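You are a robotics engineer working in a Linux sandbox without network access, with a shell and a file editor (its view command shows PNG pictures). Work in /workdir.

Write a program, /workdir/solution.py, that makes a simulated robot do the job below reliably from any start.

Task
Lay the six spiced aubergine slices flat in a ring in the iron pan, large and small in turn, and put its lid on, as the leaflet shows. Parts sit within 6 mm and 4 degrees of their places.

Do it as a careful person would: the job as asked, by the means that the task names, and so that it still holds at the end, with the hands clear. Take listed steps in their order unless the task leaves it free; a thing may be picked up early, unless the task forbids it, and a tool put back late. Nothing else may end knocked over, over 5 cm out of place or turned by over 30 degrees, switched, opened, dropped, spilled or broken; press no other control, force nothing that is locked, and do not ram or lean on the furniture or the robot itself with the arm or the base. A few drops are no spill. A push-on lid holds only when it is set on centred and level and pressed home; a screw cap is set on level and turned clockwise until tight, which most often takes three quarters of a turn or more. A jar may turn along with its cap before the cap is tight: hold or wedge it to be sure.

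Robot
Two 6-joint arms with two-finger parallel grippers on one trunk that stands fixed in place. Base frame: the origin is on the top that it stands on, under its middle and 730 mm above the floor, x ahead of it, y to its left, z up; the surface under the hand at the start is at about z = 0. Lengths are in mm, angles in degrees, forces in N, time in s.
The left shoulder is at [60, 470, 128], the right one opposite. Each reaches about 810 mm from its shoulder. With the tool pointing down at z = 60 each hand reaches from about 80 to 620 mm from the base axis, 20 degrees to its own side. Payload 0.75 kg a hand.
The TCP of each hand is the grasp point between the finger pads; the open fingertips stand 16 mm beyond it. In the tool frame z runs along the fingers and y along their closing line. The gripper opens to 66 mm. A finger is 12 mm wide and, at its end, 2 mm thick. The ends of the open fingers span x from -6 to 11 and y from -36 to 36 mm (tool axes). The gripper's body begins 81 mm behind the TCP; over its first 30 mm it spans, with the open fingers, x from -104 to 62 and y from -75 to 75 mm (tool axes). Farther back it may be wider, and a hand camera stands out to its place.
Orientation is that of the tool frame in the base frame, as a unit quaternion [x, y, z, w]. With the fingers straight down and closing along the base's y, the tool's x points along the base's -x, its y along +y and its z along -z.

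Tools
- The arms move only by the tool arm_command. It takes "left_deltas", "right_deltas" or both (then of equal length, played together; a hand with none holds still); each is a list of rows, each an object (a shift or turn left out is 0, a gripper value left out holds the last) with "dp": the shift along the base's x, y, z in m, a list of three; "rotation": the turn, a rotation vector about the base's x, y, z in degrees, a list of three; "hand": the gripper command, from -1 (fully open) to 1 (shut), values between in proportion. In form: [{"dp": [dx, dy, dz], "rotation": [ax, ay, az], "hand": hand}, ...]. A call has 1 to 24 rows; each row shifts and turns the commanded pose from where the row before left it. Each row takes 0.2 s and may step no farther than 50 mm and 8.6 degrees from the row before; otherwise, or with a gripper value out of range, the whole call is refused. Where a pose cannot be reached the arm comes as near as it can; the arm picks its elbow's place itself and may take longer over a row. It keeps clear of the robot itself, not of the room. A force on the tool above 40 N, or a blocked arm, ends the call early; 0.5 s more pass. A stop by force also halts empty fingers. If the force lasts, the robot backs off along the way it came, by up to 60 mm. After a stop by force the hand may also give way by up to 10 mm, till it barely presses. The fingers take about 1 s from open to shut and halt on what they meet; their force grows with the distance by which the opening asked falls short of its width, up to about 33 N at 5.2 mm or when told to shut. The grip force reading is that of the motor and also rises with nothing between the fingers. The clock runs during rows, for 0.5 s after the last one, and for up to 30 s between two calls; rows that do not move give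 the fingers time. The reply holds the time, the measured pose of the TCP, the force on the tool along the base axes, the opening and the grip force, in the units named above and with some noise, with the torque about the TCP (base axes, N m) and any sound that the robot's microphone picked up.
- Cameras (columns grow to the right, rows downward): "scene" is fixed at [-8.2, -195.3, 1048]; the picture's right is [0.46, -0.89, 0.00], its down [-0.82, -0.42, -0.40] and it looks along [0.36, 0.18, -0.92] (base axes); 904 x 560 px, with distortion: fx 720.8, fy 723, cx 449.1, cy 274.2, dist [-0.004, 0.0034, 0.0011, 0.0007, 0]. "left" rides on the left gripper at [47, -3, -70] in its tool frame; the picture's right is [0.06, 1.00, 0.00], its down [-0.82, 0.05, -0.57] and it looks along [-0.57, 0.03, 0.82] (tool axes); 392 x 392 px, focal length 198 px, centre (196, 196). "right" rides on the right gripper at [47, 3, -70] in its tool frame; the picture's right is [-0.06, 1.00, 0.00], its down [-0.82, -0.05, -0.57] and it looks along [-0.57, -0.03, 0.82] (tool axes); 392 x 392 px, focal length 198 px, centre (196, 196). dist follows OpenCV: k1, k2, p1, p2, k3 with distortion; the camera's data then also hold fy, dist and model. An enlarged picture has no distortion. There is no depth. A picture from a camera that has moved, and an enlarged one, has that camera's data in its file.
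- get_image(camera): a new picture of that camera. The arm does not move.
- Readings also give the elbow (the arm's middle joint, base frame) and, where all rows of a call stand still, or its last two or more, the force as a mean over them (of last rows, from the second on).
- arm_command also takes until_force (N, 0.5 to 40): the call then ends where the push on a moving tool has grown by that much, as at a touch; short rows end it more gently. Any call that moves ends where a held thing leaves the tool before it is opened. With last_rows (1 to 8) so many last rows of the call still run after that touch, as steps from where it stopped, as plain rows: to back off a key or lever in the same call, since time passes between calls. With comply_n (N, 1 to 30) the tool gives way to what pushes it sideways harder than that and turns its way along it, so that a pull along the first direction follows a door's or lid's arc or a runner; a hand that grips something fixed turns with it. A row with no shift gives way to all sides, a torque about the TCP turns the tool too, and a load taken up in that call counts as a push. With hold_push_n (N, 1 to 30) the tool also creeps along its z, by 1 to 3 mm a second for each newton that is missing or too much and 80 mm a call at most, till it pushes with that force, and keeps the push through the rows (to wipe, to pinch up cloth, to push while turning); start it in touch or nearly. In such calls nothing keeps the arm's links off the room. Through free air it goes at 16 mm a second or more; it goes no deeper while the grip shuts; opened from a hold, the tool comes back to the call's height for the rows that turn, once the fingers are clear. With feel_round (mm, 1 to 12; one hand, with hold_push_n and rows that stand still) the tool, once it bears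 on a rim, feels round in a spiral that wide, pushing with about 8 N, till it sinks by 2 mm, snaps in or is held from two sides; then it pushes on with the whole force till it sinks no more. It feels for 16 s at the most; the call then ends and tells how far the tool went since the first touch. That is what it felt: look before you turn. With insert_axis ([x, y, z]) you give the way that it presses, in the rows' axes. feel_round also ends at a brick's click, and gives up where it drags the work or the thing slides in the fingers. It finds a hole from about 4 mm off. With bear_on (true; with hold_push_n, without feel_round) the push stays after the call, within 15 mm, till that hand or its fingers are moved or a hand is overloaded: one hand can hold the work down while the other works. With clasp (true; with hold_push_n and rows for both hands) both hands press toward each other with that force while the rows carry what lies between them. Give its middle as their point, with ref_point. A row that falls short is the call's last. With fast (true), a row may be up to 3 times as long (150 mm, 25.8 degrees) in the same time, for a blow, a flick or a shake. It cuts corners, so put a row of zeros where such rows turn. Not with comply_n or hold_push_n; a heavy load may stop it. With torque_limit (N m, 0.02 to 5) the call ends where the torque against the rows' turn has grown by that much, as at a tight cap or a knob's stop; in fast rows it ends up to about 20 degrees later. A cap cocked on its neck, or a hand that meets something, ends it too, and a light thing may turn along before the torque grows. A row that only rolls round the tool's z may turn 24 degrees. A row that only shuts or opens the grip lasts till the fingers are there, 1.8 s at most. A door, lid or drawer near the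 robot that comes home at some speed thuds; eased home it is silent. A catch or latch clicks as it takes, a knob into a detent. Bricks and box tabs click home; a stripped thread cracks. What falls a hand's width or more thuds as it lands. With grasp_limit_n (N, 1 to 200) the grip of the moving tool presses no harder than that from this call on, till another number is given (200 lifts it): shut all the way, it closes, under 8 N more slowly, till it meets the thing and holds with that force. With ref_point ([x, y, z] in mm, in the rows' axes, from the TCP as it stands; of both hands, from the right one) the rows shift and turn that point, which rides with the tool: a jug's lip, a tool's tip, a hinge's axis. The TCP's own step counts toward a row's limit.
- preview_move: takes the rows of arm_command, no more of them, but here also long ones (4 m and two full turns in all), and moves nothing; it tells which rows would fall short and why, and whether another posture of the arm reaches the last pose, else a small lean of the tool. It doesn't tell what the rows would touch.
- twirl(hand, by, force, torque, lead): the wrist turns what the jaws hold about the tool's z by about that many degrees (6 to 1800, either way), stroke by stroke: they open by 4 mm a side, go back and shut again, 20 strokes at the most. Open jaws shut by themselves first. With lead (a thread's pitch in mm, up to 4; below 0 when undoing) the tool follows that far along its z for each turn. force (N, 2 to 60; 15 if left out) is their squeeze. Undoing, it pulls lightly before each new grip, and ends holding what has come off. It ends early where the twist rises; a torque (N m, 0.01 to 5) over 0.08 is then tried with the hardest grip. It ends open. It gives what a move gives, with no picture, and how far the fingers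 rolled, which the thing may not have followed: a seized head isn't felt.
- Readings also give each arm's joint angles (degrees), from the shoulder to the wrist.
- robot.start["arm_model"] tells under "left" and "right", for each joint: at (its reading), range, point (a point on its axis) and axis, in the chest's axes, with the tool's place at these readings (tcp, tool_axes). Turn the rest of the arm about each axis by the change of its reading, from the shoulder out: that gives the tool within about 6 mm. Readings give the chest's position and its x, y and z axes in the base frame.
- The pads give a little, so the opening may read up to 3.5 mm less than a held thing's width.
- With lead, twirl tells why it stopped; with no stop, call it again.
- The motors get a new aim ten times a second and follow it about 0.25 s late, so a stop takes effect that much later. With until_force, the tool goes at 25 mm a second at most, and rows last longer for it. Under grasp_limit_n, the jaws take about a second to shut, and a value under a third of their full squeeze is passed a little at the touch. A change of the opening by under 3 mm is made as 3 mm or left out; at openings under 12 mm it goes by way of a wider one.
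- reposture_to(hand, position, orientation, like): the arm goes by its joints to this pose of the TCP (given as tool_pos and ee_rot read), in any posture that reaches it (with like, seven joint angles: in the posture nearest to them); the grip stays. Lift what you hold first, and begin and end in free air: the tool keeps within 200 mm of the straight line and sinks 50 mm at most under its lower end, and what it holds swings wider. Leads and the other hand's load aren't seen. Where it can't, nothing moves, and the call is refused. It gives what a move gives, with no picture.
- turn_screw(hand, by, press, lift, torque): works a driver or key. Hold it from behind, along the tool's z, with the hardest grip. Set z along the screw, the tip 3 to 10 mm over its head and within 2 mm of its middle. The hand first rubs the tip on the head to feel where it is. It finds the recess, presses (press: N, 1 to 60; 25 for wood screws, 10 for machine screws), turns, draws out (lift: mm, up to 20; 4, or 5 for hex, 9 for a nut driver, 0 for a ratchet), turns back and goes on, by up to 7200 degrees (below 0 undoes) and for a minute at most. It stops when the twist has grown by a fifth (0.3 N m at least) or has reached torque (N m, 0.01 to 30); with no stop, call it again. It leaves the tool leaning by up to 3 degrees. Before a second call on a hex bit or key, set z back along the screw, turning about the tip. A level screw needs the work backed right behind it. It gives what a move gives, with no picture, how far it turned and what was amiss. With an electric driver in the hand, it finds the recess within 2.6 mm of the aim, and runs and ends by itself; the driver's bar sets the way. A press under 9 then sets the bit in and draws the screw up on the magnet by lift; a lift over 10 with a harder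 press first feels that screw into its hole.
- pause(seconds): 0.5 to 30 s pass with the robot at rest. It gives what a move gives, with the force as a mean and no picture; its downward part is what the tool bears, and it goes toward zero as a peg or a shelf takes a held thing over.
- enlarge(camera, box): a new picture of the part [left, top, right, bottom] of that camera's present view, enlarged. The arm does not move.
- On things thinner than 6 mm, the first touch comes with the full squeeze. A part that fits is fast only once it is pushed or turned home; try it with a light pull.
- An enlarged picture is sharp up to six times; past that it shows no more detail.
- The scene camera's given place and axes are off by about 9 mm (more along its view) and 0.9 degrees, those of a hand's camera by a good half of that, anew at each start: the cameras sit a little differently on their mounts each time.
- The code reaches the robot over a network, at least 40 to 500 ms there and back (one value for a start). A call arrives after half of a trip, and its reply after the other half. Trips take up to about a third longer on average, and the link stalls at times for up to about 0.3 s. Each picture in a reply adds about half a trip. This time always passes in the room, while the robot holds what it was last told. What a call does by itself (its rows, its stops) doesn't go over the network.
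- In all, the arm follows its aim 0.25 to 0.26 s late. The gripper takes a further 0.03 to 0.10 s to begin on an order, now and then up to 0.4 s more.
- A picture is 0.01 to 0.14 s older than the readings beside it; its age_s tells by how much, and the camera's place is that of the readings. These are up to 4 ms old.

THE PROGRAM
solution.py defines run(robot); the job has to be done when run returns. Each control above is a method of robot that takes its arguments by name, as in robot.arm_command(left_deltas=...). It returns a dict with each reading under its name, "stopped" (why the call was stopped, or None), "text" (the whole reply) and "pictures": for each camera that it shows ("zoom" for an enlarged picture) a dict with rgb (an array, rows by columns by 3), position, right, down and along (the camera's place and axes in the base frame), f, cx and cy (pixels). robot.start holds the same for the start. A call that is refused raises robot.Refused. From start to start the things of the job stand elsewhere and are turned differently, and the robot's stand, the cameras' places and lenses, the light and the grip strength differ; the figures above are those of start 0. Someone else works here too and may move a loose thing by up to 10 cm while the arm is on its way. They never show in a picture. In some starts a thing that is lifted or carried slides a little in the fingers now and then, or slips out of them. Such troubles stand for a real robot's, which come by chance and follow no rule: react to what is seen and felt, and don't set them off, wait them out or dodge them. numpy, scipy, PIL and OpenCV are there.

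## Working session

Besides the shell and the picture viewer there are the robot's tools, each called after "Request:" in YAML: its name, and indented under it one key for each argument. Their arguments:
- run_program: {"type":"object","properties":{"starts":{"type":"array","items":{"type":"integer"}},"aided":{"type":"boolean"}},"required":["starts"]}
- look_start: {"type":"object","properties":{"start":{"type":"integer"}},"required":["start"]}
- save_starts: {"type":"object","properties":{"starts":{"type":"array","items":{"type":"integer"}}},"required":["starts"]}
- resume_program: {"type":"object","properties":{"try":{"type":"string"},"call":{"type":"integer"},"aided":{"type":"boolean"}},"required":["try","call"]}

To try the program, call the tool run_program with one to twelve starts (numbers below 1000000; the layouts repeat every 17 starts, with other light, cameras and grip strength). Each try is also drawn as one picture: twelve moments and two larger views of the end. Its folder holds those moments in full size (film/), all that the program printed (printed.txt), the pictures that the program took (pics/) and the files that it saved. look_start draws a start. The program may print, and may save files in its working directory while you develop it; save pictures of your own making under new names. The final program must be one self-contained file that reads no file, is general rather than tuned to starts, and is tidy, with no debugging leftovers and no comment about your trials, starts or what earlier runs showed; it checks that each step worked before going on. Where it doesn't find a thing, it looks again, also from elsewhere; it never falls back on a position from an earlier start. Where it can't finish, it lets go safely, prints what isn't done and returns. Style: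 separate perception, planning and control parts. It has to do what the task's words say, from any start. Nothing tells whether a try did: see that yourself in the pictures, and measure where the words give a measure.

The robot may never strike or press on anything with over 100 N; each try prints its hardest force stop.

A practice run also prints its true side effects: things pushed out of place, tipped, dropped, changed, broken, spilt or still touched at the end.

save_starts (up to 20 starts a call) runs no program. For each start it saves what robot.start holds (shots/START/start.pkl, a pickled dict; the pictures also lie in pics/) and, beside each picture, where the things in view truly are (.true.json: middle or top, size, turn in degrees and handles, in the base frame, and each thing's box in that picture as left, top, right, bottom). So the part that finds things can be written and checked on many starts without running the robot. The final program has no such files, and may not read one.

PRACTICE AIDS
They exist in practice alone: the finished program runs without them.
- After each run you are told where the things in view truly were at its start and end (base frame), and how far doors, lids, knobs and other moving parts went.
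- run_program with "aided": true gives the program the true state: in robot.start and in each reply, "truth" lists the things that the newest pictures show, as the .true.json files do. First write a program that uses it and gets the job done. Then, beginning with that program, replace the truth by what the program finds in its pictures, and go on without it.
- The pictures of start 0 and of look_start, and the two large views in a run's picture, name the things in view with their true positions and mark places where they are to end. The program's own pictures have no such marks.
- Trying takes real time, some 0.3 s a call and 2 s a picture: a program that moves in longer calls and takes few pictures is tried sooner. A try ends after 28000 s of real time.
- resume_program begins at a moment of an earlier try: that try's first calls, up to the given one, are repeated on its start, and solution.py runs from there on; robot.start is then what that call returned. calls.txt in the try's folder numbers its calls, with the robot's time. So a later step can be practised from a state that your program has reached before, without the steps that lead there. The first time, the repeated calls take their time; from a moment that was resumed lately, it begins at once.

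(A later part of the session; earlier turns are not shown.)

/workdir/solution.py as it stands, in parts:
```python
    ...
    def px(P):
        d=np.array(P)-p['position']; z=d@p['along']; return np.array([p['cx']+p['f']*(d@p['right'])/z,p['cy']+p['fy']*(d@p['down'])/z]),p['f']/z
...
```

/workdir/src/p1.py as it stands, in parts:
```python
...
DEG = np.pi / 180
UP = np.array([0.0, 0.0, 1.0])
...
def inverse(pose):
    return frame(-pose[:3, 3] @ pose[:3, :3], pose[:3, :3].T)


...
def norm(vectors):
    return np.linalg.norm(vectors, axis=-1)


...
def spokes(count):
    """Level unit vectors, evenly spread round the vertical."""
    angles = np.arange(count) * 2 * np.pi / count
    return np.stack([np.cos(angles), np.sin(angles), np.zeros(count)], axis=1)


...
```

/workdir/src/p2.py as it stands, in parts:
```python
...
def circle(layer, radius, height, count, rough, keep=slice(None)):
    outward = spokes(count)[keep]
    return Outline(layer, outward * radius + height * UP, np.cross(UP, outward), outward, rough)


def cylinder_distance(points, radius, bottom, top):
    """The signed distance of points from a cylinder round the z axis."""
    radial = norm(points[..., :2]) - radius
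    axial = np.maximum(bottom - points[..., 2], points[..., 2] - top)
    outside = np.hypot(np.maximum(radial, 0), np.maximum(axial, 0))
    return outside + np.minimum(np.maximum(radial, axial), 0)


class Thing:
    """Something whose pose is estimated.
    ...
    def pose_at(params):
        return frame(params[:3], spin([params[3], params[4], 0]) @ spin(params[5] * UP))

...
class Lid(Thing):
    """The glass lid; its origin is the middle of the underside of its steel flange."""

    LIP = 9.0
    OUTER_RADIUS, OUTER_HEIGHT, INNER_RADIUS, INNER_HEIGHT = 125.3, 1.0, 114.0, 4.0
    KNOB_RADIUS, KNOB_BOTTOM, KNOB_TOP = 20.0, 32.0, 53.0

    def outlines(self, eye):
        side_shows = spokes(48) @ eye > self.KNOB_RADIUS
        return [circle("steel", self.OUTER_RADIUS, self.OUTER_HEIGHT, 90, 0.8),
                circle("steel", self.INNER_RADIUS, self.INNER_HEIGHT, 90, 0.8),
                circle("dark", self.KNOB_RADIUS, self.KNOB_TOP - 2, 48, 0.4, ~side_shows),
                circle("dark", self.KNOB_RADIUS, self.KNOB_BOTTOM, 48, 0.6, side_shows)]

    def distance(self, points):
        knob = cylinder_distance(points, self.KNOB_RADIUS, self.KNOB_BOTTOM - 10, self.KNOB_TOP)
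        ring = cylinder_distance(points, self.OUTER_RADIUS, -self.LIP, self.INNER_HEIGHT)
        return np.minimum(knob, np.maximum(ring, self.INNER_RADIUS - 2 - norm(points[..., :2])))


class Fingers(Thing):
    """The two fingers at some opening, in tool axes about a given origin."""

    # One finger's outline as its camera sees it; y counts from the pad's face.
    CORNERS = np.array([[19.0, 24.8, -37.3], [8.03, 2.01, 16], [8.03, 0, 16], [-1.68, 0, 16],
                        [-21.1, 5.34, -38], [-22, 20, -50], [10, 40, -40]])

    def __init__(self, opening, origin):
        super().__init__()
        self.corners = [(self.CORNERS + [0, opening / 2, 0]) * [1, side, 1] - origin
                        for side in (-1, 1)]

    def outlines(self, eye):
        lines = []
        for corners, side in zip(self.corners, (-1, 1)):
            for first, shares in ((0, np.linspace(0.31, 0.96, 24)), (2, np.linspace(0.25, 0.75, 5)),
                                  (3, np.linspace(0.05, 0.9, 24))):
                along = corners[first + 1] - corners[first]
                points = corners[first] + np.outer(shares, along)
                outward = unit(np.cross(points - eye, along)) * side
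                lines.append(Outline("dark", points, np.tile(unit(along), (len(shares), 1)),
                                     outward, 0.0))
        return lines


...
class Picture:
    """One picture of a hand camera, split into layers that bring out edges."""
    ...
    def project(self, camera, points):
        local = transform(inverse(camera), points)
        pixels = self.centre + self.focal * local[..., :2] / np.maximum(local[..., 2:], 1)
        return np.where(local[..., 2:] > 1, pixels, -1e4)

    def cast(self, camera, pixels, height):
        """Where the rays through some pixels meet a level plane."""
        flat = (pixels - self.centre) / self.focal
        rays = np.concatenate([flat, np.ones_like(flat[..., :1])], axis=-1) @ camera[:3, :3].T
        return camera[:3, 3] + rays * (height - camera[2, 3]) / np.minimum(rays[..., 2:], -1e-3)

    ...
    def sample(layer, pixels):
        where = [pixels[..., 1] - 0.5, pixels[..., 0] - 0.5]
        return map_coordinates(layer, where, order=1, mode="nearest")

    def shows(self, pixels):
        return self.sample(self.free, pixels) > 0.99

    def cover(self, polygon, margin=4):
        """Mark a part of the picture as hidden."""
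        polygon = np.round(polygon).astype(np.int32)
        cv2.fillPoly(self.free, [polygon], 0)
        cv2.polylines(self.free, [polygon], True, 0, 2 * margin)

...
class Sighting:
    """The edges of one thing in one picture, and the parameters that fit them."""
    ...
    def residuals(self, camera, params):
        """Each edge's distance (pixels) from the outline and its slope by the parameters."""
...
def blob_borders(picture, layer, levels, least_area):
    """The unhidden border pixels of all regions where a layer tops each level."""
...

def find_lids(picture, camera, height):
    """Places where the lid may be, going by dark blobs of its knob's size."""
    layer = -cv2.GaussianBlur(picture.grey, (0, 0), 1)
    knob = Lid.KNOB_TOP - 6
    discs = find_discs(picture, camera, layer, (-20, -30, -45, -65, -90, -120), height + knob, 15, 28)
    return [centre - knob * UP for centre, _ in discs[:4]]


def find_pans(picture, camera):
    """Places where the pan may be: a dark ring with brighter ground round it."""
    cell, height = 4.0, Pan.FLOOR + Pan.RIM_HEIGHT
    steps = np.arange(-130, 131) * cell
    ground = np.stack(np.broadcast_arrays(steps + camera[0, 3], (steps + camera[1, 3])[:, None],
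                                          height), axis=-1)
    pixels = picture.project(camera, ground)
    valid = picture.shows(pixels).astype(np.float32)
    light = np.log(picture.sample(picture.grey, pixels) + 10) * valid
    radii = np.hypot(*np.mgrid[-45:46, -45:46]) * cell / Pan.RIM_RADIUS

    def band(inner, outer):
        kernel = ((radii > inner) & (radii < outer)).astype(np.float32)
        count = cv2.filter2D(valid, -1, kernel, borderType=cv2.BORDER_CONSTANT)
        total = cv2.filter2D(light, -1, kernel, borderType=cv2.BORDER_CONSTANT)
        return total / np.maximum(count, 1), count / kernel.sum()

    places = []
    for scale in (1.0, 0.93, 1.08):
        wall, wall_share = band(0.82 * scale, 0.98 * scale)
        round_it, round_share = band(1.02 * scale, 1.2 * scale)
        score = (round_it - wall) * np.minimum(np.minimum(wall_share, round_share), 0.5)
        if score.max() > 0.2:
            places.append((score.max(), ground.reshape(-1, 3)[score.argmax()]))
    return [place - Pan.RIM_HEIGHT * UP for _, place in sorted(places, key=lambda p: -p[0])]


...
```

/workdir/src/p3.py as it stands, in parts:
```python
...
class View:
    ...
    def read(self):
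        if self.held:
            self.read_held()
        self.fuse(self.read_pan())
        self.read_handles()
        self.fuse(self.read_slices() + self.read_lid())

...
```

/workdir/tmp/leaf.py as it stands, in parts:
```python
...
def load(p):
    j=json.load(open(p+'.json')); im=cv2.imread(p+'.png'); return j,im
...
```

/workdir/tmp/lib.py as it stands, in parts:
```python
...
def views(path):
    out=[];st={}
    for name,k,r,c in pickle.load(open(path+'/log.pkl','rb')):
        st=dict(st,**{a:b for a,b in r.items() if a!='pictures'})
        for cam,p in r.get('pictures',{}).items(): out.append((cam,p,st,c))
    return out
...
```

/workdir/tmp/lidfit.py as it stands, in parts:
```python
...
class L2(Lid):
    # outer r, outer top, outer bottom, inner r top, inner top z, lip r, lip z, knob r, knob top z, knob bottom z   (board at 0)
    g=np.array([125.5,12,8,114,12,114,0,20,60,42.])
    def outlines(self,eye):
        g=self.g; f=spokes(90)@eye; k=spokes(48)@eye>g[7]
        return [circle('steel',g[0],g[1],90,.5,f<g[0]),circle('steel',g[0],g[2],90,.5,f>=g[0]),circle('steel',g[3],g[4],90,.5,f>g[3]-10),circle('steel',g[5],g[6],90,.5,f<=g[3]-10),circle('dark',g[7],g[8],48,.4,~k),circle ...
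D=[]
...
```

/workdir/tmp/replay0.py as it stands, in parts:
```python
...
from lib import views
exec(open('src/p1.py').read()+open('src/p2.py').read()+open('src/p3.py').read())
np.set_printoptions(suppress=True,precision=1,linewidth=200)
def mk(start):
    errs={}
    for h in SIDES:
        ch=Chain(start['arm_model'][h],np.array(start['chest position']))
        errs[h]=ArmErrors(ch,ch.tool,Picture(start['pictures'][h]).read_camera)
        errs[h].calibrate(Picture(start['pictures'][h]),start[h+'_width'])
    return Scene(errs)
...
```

```bash
cd /workdir; python3 - <<'E'
s=open('src/p2.py').read()
old=s[s.index("def find_lids("):s.index("def find_pans(")]
new='''def find_lids(picture, camera, height):
    """Places where the lid may be, going by dark blobs of its knob's size."""
    layer = -cv2.GaussianBlur(picture.grey, (0, 0), 1)
    knob, places = (Lid.KNOB_BOTTOM + Lid.KNOB_TOP) / 2, []
    for pixels in blob_borders(picture, layer, (-120, -90, -65, -45, -30, -20), 100):
        points = picture.cast(camera, pixels, height + knob)[:, :2].astype(np.float32)
        centre, sides, _ = cv2.minAreaRect(points)
        place = np.r_[centre, height]
        if 33 < min(sides) < 54 and max(sides) < 80 and all(norm(place - p) > 4 for p in places):
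            places.append(place)
    return places[:5]


'''
s=s.replace(old,new)
open('src/p2.py','w').write(s)
t=open('tmp/lidfit.py').read()
t=t.replace("g=np.array([125.5,12,8,114,12,114,0,20,60,42.])","g=np.array([125.5,11,9,115.8,12,113,0,19.5,59.7,42.6])").replace("90,.5,f>g[3]-10)","90,.5)").replace(",circle('steel',g[5],g[6],90,.5,f<=g[3]-10)",",circle('steel',g[5],g[6],90,.5,f<=0)").replace("g[6]*30","(g[8]-59.7)*30")
t+='''
ims=[]
for s,m in zip(D,M):
    im=cv2.cvtColor(s.picture.grey.astype('u1'),cv2.COLOR_GRAY2BGR); view=inverse(Thing.pose_at(s.params))@s.camera
    for i,o,mk_,n,t in m:
        e=((s.picture.project(view,o*L2.g[ri[i][0]]+UP*L2.g[ri[i][1]])-mk_)*n).sum(1)
        for a,b in zip(mk_,e): im[int(a[1]),int(a[0])]=(0,255,0) if abs(b)<1 else (0,0,255)
    ims.append(im[:260])
cv2.imwrite('tmp/s.png',np.vstack([np.hstack(ims[i:i+4]) for i in (0,4,8)]))
'''
open('tmp/lidfit.py','w').write(t)
E
python3 tmp/lidfit.py
```

```text
007_start2 (np.float64(0.52), array([ 362.7, -353.4,   10.4]))
007_start2 (np.float64(0.81), array([ 358.2, -355.6,   13.2]))
007_start2 (np.float64(0.59), array([ 356., -352.,    8.]))
007_start2 (np.float64(0.49), array([ 359.6, -348.5,    6.6]))
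007_start2 (np.float64(0.58), array([ 360.9, -352.4,    9.3]))
007_start2 None
007_start5 (np.float64(0.79), array([ 338.3, -333. ,    5. ]))
007_start5 (np.float64(0.77), array([ 341.4, -328. ,    2.8]))
007_start5 (np.float64(0.71), array([ 341.9, -324.8,    5.4]))
007_start5 (np.float64(0.81), array([ 341. , -328.9,    7.9]))
007_start5 (np.float64(0.5), array([ 340.2, -329. ,    9.5]))
007_start5 (np.float64(0.41), array([ 338.1, -338.3,   10.2]))
005_start4 (np.float64(0.7), array([ 389.2, -361.7,   10. ]))
005_start4 (np.float64(0.7), array([ 388.9, -359.9,   11.8]))
005_start4 None
005_start4 (np.float64(0.85), array([ 427.1, -271.7,    7. ]))
005_start15 (np.float64(0.63), array([ 322.1, -325.8,    9.4]))
005_start15 (np.float64(0.58), array([ 330.1, -324.2,    1.4]))
005_start15 (np.float64(0.5), array([ 330.3, -322.7,    5.8]))
005_start15 (np.float64(0.59), array([ 324. , -322.1,   11.2]))
006_start15 (np.float64(0.62), array([ 345.9, -274. ,    7.4]))
006_start15 None
006_start15 (np.float64(0.34), array([334.6, 205.6,  16.9]))
006_start15 None
[125.5   9.4   7.4 115.6  14.  114.5  -2.2  19.3  59.7  42.9] [(635, 0.8), (25, 0.76), (700, 0.67), (354, 0.71), (265, 1.0), (212, 0.81)]
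[125.5   8.7   8.4 115.3  14.3 114.9  -3.2  19.2  59.7  43. ] [(639, 0.8), (24, 0.79), (701, 0.68), (355, 0.74), (266, 1.0), (212, 0.82)]
[125.5   8.6   8.5 115.2  14.4 114.8  -3.3  19.2  59.7  43. ] [(641, 0.8), (22, 0.77), (700, 0.68), (357, 0.74), (266, 1.0), (212, 0.82)]
[125.5   8.6   8.5 115.2  14.4 114.9  -3.3  19.2  59.7  43. ] [(641, 0.8), (22, 0.77), (700, 0.68), (357, 0.75), (266, 1.0), (212, 0.82)]
[ 357.7 -355.8   14.1   -1.    -3.2]
[ 337.9 -332.8    5.8   -1.2    1.7]
[ 340.6 -328.3    4.    -0.3    1.6]
[ 341.5 -325.1    6.4    0.1    1.8]
[ 340.8 -329.1    9.    -0.8    1.9]
[ 388.6 -361.7    9.5   -1.2   -0.2]
[ 388.7 -359.9   12.7   -1.4   -2. ]
[ 426.8 -272.1    7.9   -0.7    0. ]
[ 321.7 -326.2   10.1   -1.    -0.6]
[ 346.5 -275.1    6.7   -1.4    0.5]Traceback (most recent call last):
  File "/workdir/tmp/lidfit.py", line 55, in <module>
    cv2.imwrite('tmp/s.png',np.vstack([np.hstack(ims[i:i+4]) for i in (0,4,8)]))
                            ~~~~~~~~~^^^^^^^^^^^^^^^^^^^^^^^^^^^^^^^^^^^^^^^^^^
    return _nx.concatenate(arrs, 0, dtype=dtype, casting=casting)
           ~~~~~~~~~~~~~~~^^^^^^^^^^^^^^^^^^^^^^^^^^^^^^^^^^^^^^^
ValueError: all the input array dimensions except for the concatenation axis must match exactly, but along dimension 1, the array at index 0 has size 1568 and the array at index 2 has size 784
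```

View /workdir/tmp/s.png

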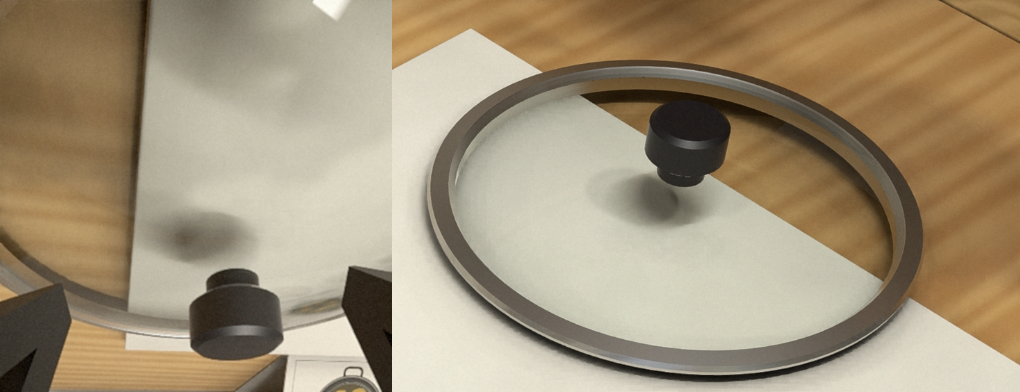

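```bash
cd /workdir; cat > tmp/lidfit2.py <<'E'
import sys; sys.path.insert(0,'tmp')
from replay0 import *
class L2(Lid):
    def outlines(self,eye):
        k=spokes(48)@eye>19.5
        return [circle('steel',125.5,10.6,120,.5),circle('dark',19.5,59.7,48,.4,~k),circle('dark',19.5,42.6,48,.6,k)]
ims=[];D=[]
for run in('007_start2','007_start5','005_start4','005_start15','006_start15'):
    V=views('runs/'+run); sc=mk(pickle.load(open('runs/'+run+'/log.pkl','rb'))[0][2])
    for cam,p,st,c in V[3:]:
        if cam!='right' or p['position'][1]>-200: continue
        pic=Picture(p); e=sc.errors[cam]
        for cr in Fingers(66,0).corners: pic.cover(pic.project(e.mount,cr))
        C=pic.read_camera@inverse(e.read_mount)@e.mount; best=None
        pls=find_lids(pic,C,21)
        for pl in pls:
          for dz in(-6,0,6):
           for dx,dy in((0,0),(4,0),(-4,0),(0,4),(0,-4)):
            s=Sighting(pic,C,L2(),np.r_[pl[:2]+[dx,dy],8+dz,0,0,0,0],np.diag(np.r_[3,3,4,.05,.05,1e-3,.01]**2))
            if s.seen>.4:
                s.q=(s.clear*(abs(s.residuals(C,s.params)[0])<.6)).mean()
                if best is None or s.q>best.q: best=s
        print(run,len(pls),best and (round(best.match,2),round(best.q,2),best.params[:5]/[1,1,1,DEG,DEG]))
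        if best and best.match>.6:
            view=inverse(Thing.pose_at(best.params))@C
            P=spokes(720)[None]*np.arange(135,95,-.5)[:,None,None]+10.6*UP; px=pic.project(view,P).astype('f4')-.5
            im=cv2.remap(p['rgb'],px[...,0],px[...,1],cv2.INTER_CUBIC); im[19,::12]=(255,0,0); im[39,::12]=(0,0,255); ims.append(im); D.append((p,best))
ims+=[ims[0]*0]*(len(ims)%2)
cv2.imwrite('tmp/s.png',np.vstack([np.hstack(ims[i:i+2]) for i in range(0,len(ims),2)])[...,::-1])
E
python3 tmp/lidfit2.py
```

```text
007_start2 1 (np.float64(0.89), np.float64(0.85), array([ 362. , -354.8,   10.9,   -1.1,   -2.8]))
007_start2 3 (np.float64(0.96), np.float64(0.88), array([ 358.3, -355.4,   12.6,   -1.4,   -2.6]))
007_start2 2 (np.float64(0.96), np.float64(0.85), array([ 354.8, -355.3,   10.4,   -1.8,   -2.3]))
007_start2 2 (np.float64(0.88), np.float64(0.71), array([ 358.3, -352.4,    8.6,   -1.6,   -2.7]))
007_start2 4 (np.float64(0.97), np.float64(0.97), array([ 359.8, -353.4,    7.7,   -1.3,   -3. ]))
007_start2 0 None
007_start5 1 (np.float64(0.95), np.float64(0.93), array([ 338.3, -332.7,    4.1,   -1.1,    2.3]))
007_start5 3 (np.float64(0.97), np.float64(0.88), array([ 341.6, -327.5,    2.1,   -0.8,    2.2]))
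007_start5 2 (np.float64(0.93), np.float64(0.88), array([ 342. , -324.5,    5. ,   -0.4,    2.3]))
007_start5 1 (np.float64(0.93), np.float64(0.93), array([ 341. , -328.8,    7.5,   -0.9,    2.2]))
007_start5 1 (np.float64(1.0), np.float64(0.95), array([ 339.7, -329.7,    8.3,   -1.1,    2.3]))
007_start5 1 (np.float64(0.91), np.float64(0.74), array([ 351.5, -336.1,    4.2,   -1.6,    1.3]))
005_start4 2 (np.float64(0.94), np.float64(0.83), array([ 388.9, -361.6,    7.6,   -1. ,    0.5]))
005_start4 1 (np.float64(0.91), np.float64(0.86), array([ 388.7, -360. ,    8.9,   -1. ,    0.3]))
005_start4 0 None
005_start4 3 (np.float64(0.9), np.float64(0.83), array([ 427. , -271.8,    6.7,   -1.3,    0.4]))
005_start15 2 (np.float64(0.93), np.float64(0.86), array([ 321.5, -326.1,    5.4,   -0.9,    1.8]))
005_start15 1 (np.float64(0.92), np.float64(0.92), array([ 323.5, -324.8,    7. ,   -0.8,    1.7]))
005_start15 1 (np.float64(0.86), np.float64(0.66), array([ 325.5, -323.4,    8.9,   -0.8,    2. ]))
005_start15 2 (np.float64(0.98), np.float64(0.87), array([ 322.6, -323.2,    7.8,   -0.8,    2. ]))
006_start15 1 (np.float64(0.8), np.float64(0.61), array([ 345.6, -274.7,    6.5,   -1.2,    1.3]))
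006_start15 0 None
006_start15 1 (np.float64(0.3), np.float64(0.22), array([332. , 200.8,   7.5,   4.2,  -1.5]))
006_start15 0 None
```

View /workdir/tmp/s.png

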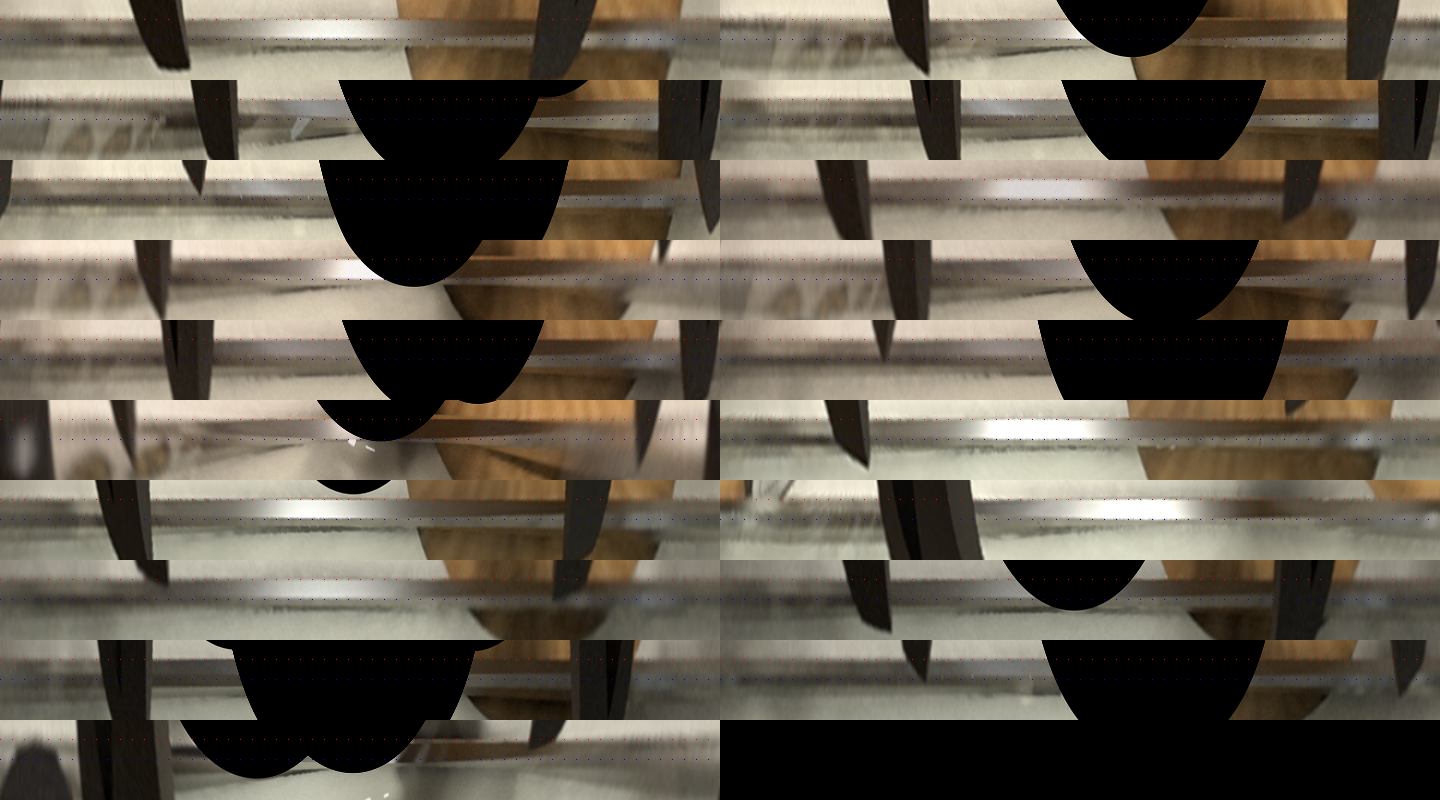

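```bash
cd /workdir; python3 - <<'E'
s=open('src/p2.py').read()
old=s[s.index("    LIP = 9.0"):s.index("class Fingers")]
new='''    LIP, RADIUS, INNER_RADIUS, FLANGE = 8.0, 125.5, 113.0, 2.6
    KNOB_RADIUS, KNOB_BOTTOM, KNOB_TOP = 19.5, 34.6, 51.7

    def outlines(self, eye):
        side_shows = spokes(48) @ eye > self.KNOB_RADIUS
        return [circle("steel", self.RADIUS, self.FLANGE, 120, 0.5),
                circle("dark", self.KNOB_RADIUS, self.KNOB_TOP, 48, 0.4, ~side_shows),
                circle("dark", self.KNOB_RADIUS, self.KNOB_BOTTOM, 48, 0.6, side_shows)]

    def distance(self, points):
        knob = cylinder_distance(points, self.KNOB_RADIUS, self.KNOB_BOTTOM - 12, self.KNOB_TOP + 2)
        ring = cylinder_distance(points, self.RADIUS, -self.LIP, self.FLANGE + 2)
        return np.minimum(knob, np.maximum(ring, self.INNER_RADIUS - norm(points[..., :2])))


'''
s=s.replace(old,new)
open('src/p2.py','w').write(s)
E
cat >> tmp/lidfit2.py <<'E'
pickle.dump([(p,b.camera,b.params,b.picture.free) for p,b in D],open('tmp/lids.pkl','wb'))
E
python3 tmp/lidfit2.py >/dev/null; cat > tmp/lidfit3.py <<'E'
import sys; sys.path.insert(0,'tmp')
from replay0 import *
D=pickle.load(open('tmp/lids.pkl','rb'))
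def mkfe(power,shift,wid):
    def find_edges(self, layer, pixels, normals, window):
        offsets = np.arange(-window - 2, window + 2.01, 0.5)
        track = pixels[:, None] + offsets[:, None] * normals[:, None]
        slope = -2 * gaussian_filter1d(self.sample(self.layers[layer], track), 1.6, order=1)
        slope = (np.abs(slope) if layer == "steel" else slope) * self.shows(track)
        slope, offsets = slope[:, 3:-3], offsets[3:-3]
        nearness = np.exp(-0.5 * (offsets / window) ** 2); sc=slope*nearness
        if layer=='steel':
            pk=np.zeros(slope.shape,bool); pk[:,1:-1]=(slope[:,1:-1]>=slope[:,2:])&(slope[:,1:-1]>=slope[:,:-2])
            sc=pk*np.minimum(slope,power)*np.exp(shift*offsets/window)*nearness**wid
        best, rows = sc[:, 1:-1].argmax(axis=1) + 1, np.arange(len(pixels))
        before, peak, after = (slope[rows, best + k] for k in (-1, 0, 1))
        fine = 0.5 * (before - after) / np.minimum(before - 2 * peak + after, -1e-6)
        marks = pixels + (offsets[best] + 0.5 * np.clip(fine, -1, 1))[:, None] * normals
        return marks, (peak > self.LEAST_CONTRAST[layer]) & (np.abs(fine) < 1) & (before * after > 0)
    return find_edges
for cfg in((99,0,1),(6,0,1),(6,.3,0),(4,.3,0),(4,.15,0),(8,.5,0),(5,.5,1),(3,.2,0)):
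    Picture.find_edges=mkfe(*cfg); rng=np.random.default_rng(0); E=[];M=[]
    for p,C,x,free in D:
        pic=Picture(p); pic.free=free; x=x.copy(); x[:3]+=8*Thing.pose_at(x)[:3,2]
        for k in range(8):
            sg=np.r_[4,4,3,.02,.02,1e-3,.01]
            s=Sighting(pic,C,Lid(),x+rng.normal(size=7)*sg*.8,np.diag(sg**2)); E.append(norm((s.params-x)[:3])); M.append(s.match)
    E=np.array(E);M=np.array(M); print(cfg,(E<1.5).mean().round(2),np.percentile(M[E<1.5],[5,50]).round(2)*100,np.percentile(M[E>2.5],[50,90]).round(2)*100 if (E>2.5).any() else '')
E
python3 tmp/lidfit3.py
```

```text
(99, 0, 1) 0.84 [84. 94.] [77. 83.]
(6, 0, 1) 0.78 [83. 94.] [76. 88.]
(6, 0.3, 0) 0.99 [83. 93.] [72. 72.]
(4, 0.3, 0) 0.89 [86. 93.] [75. 77.]
(4, 0.15, 0) 0.94 [82. 93.] [67. 67.]
(8, 0.5, 0) 0.97 [83. 93.] [75. 78.]
(5, 0.5, 1) 0.97 [82. 93.] [69. 73.]
(3, 0.2, 0) 0.87 [86. 92.] [66. 72.]
```

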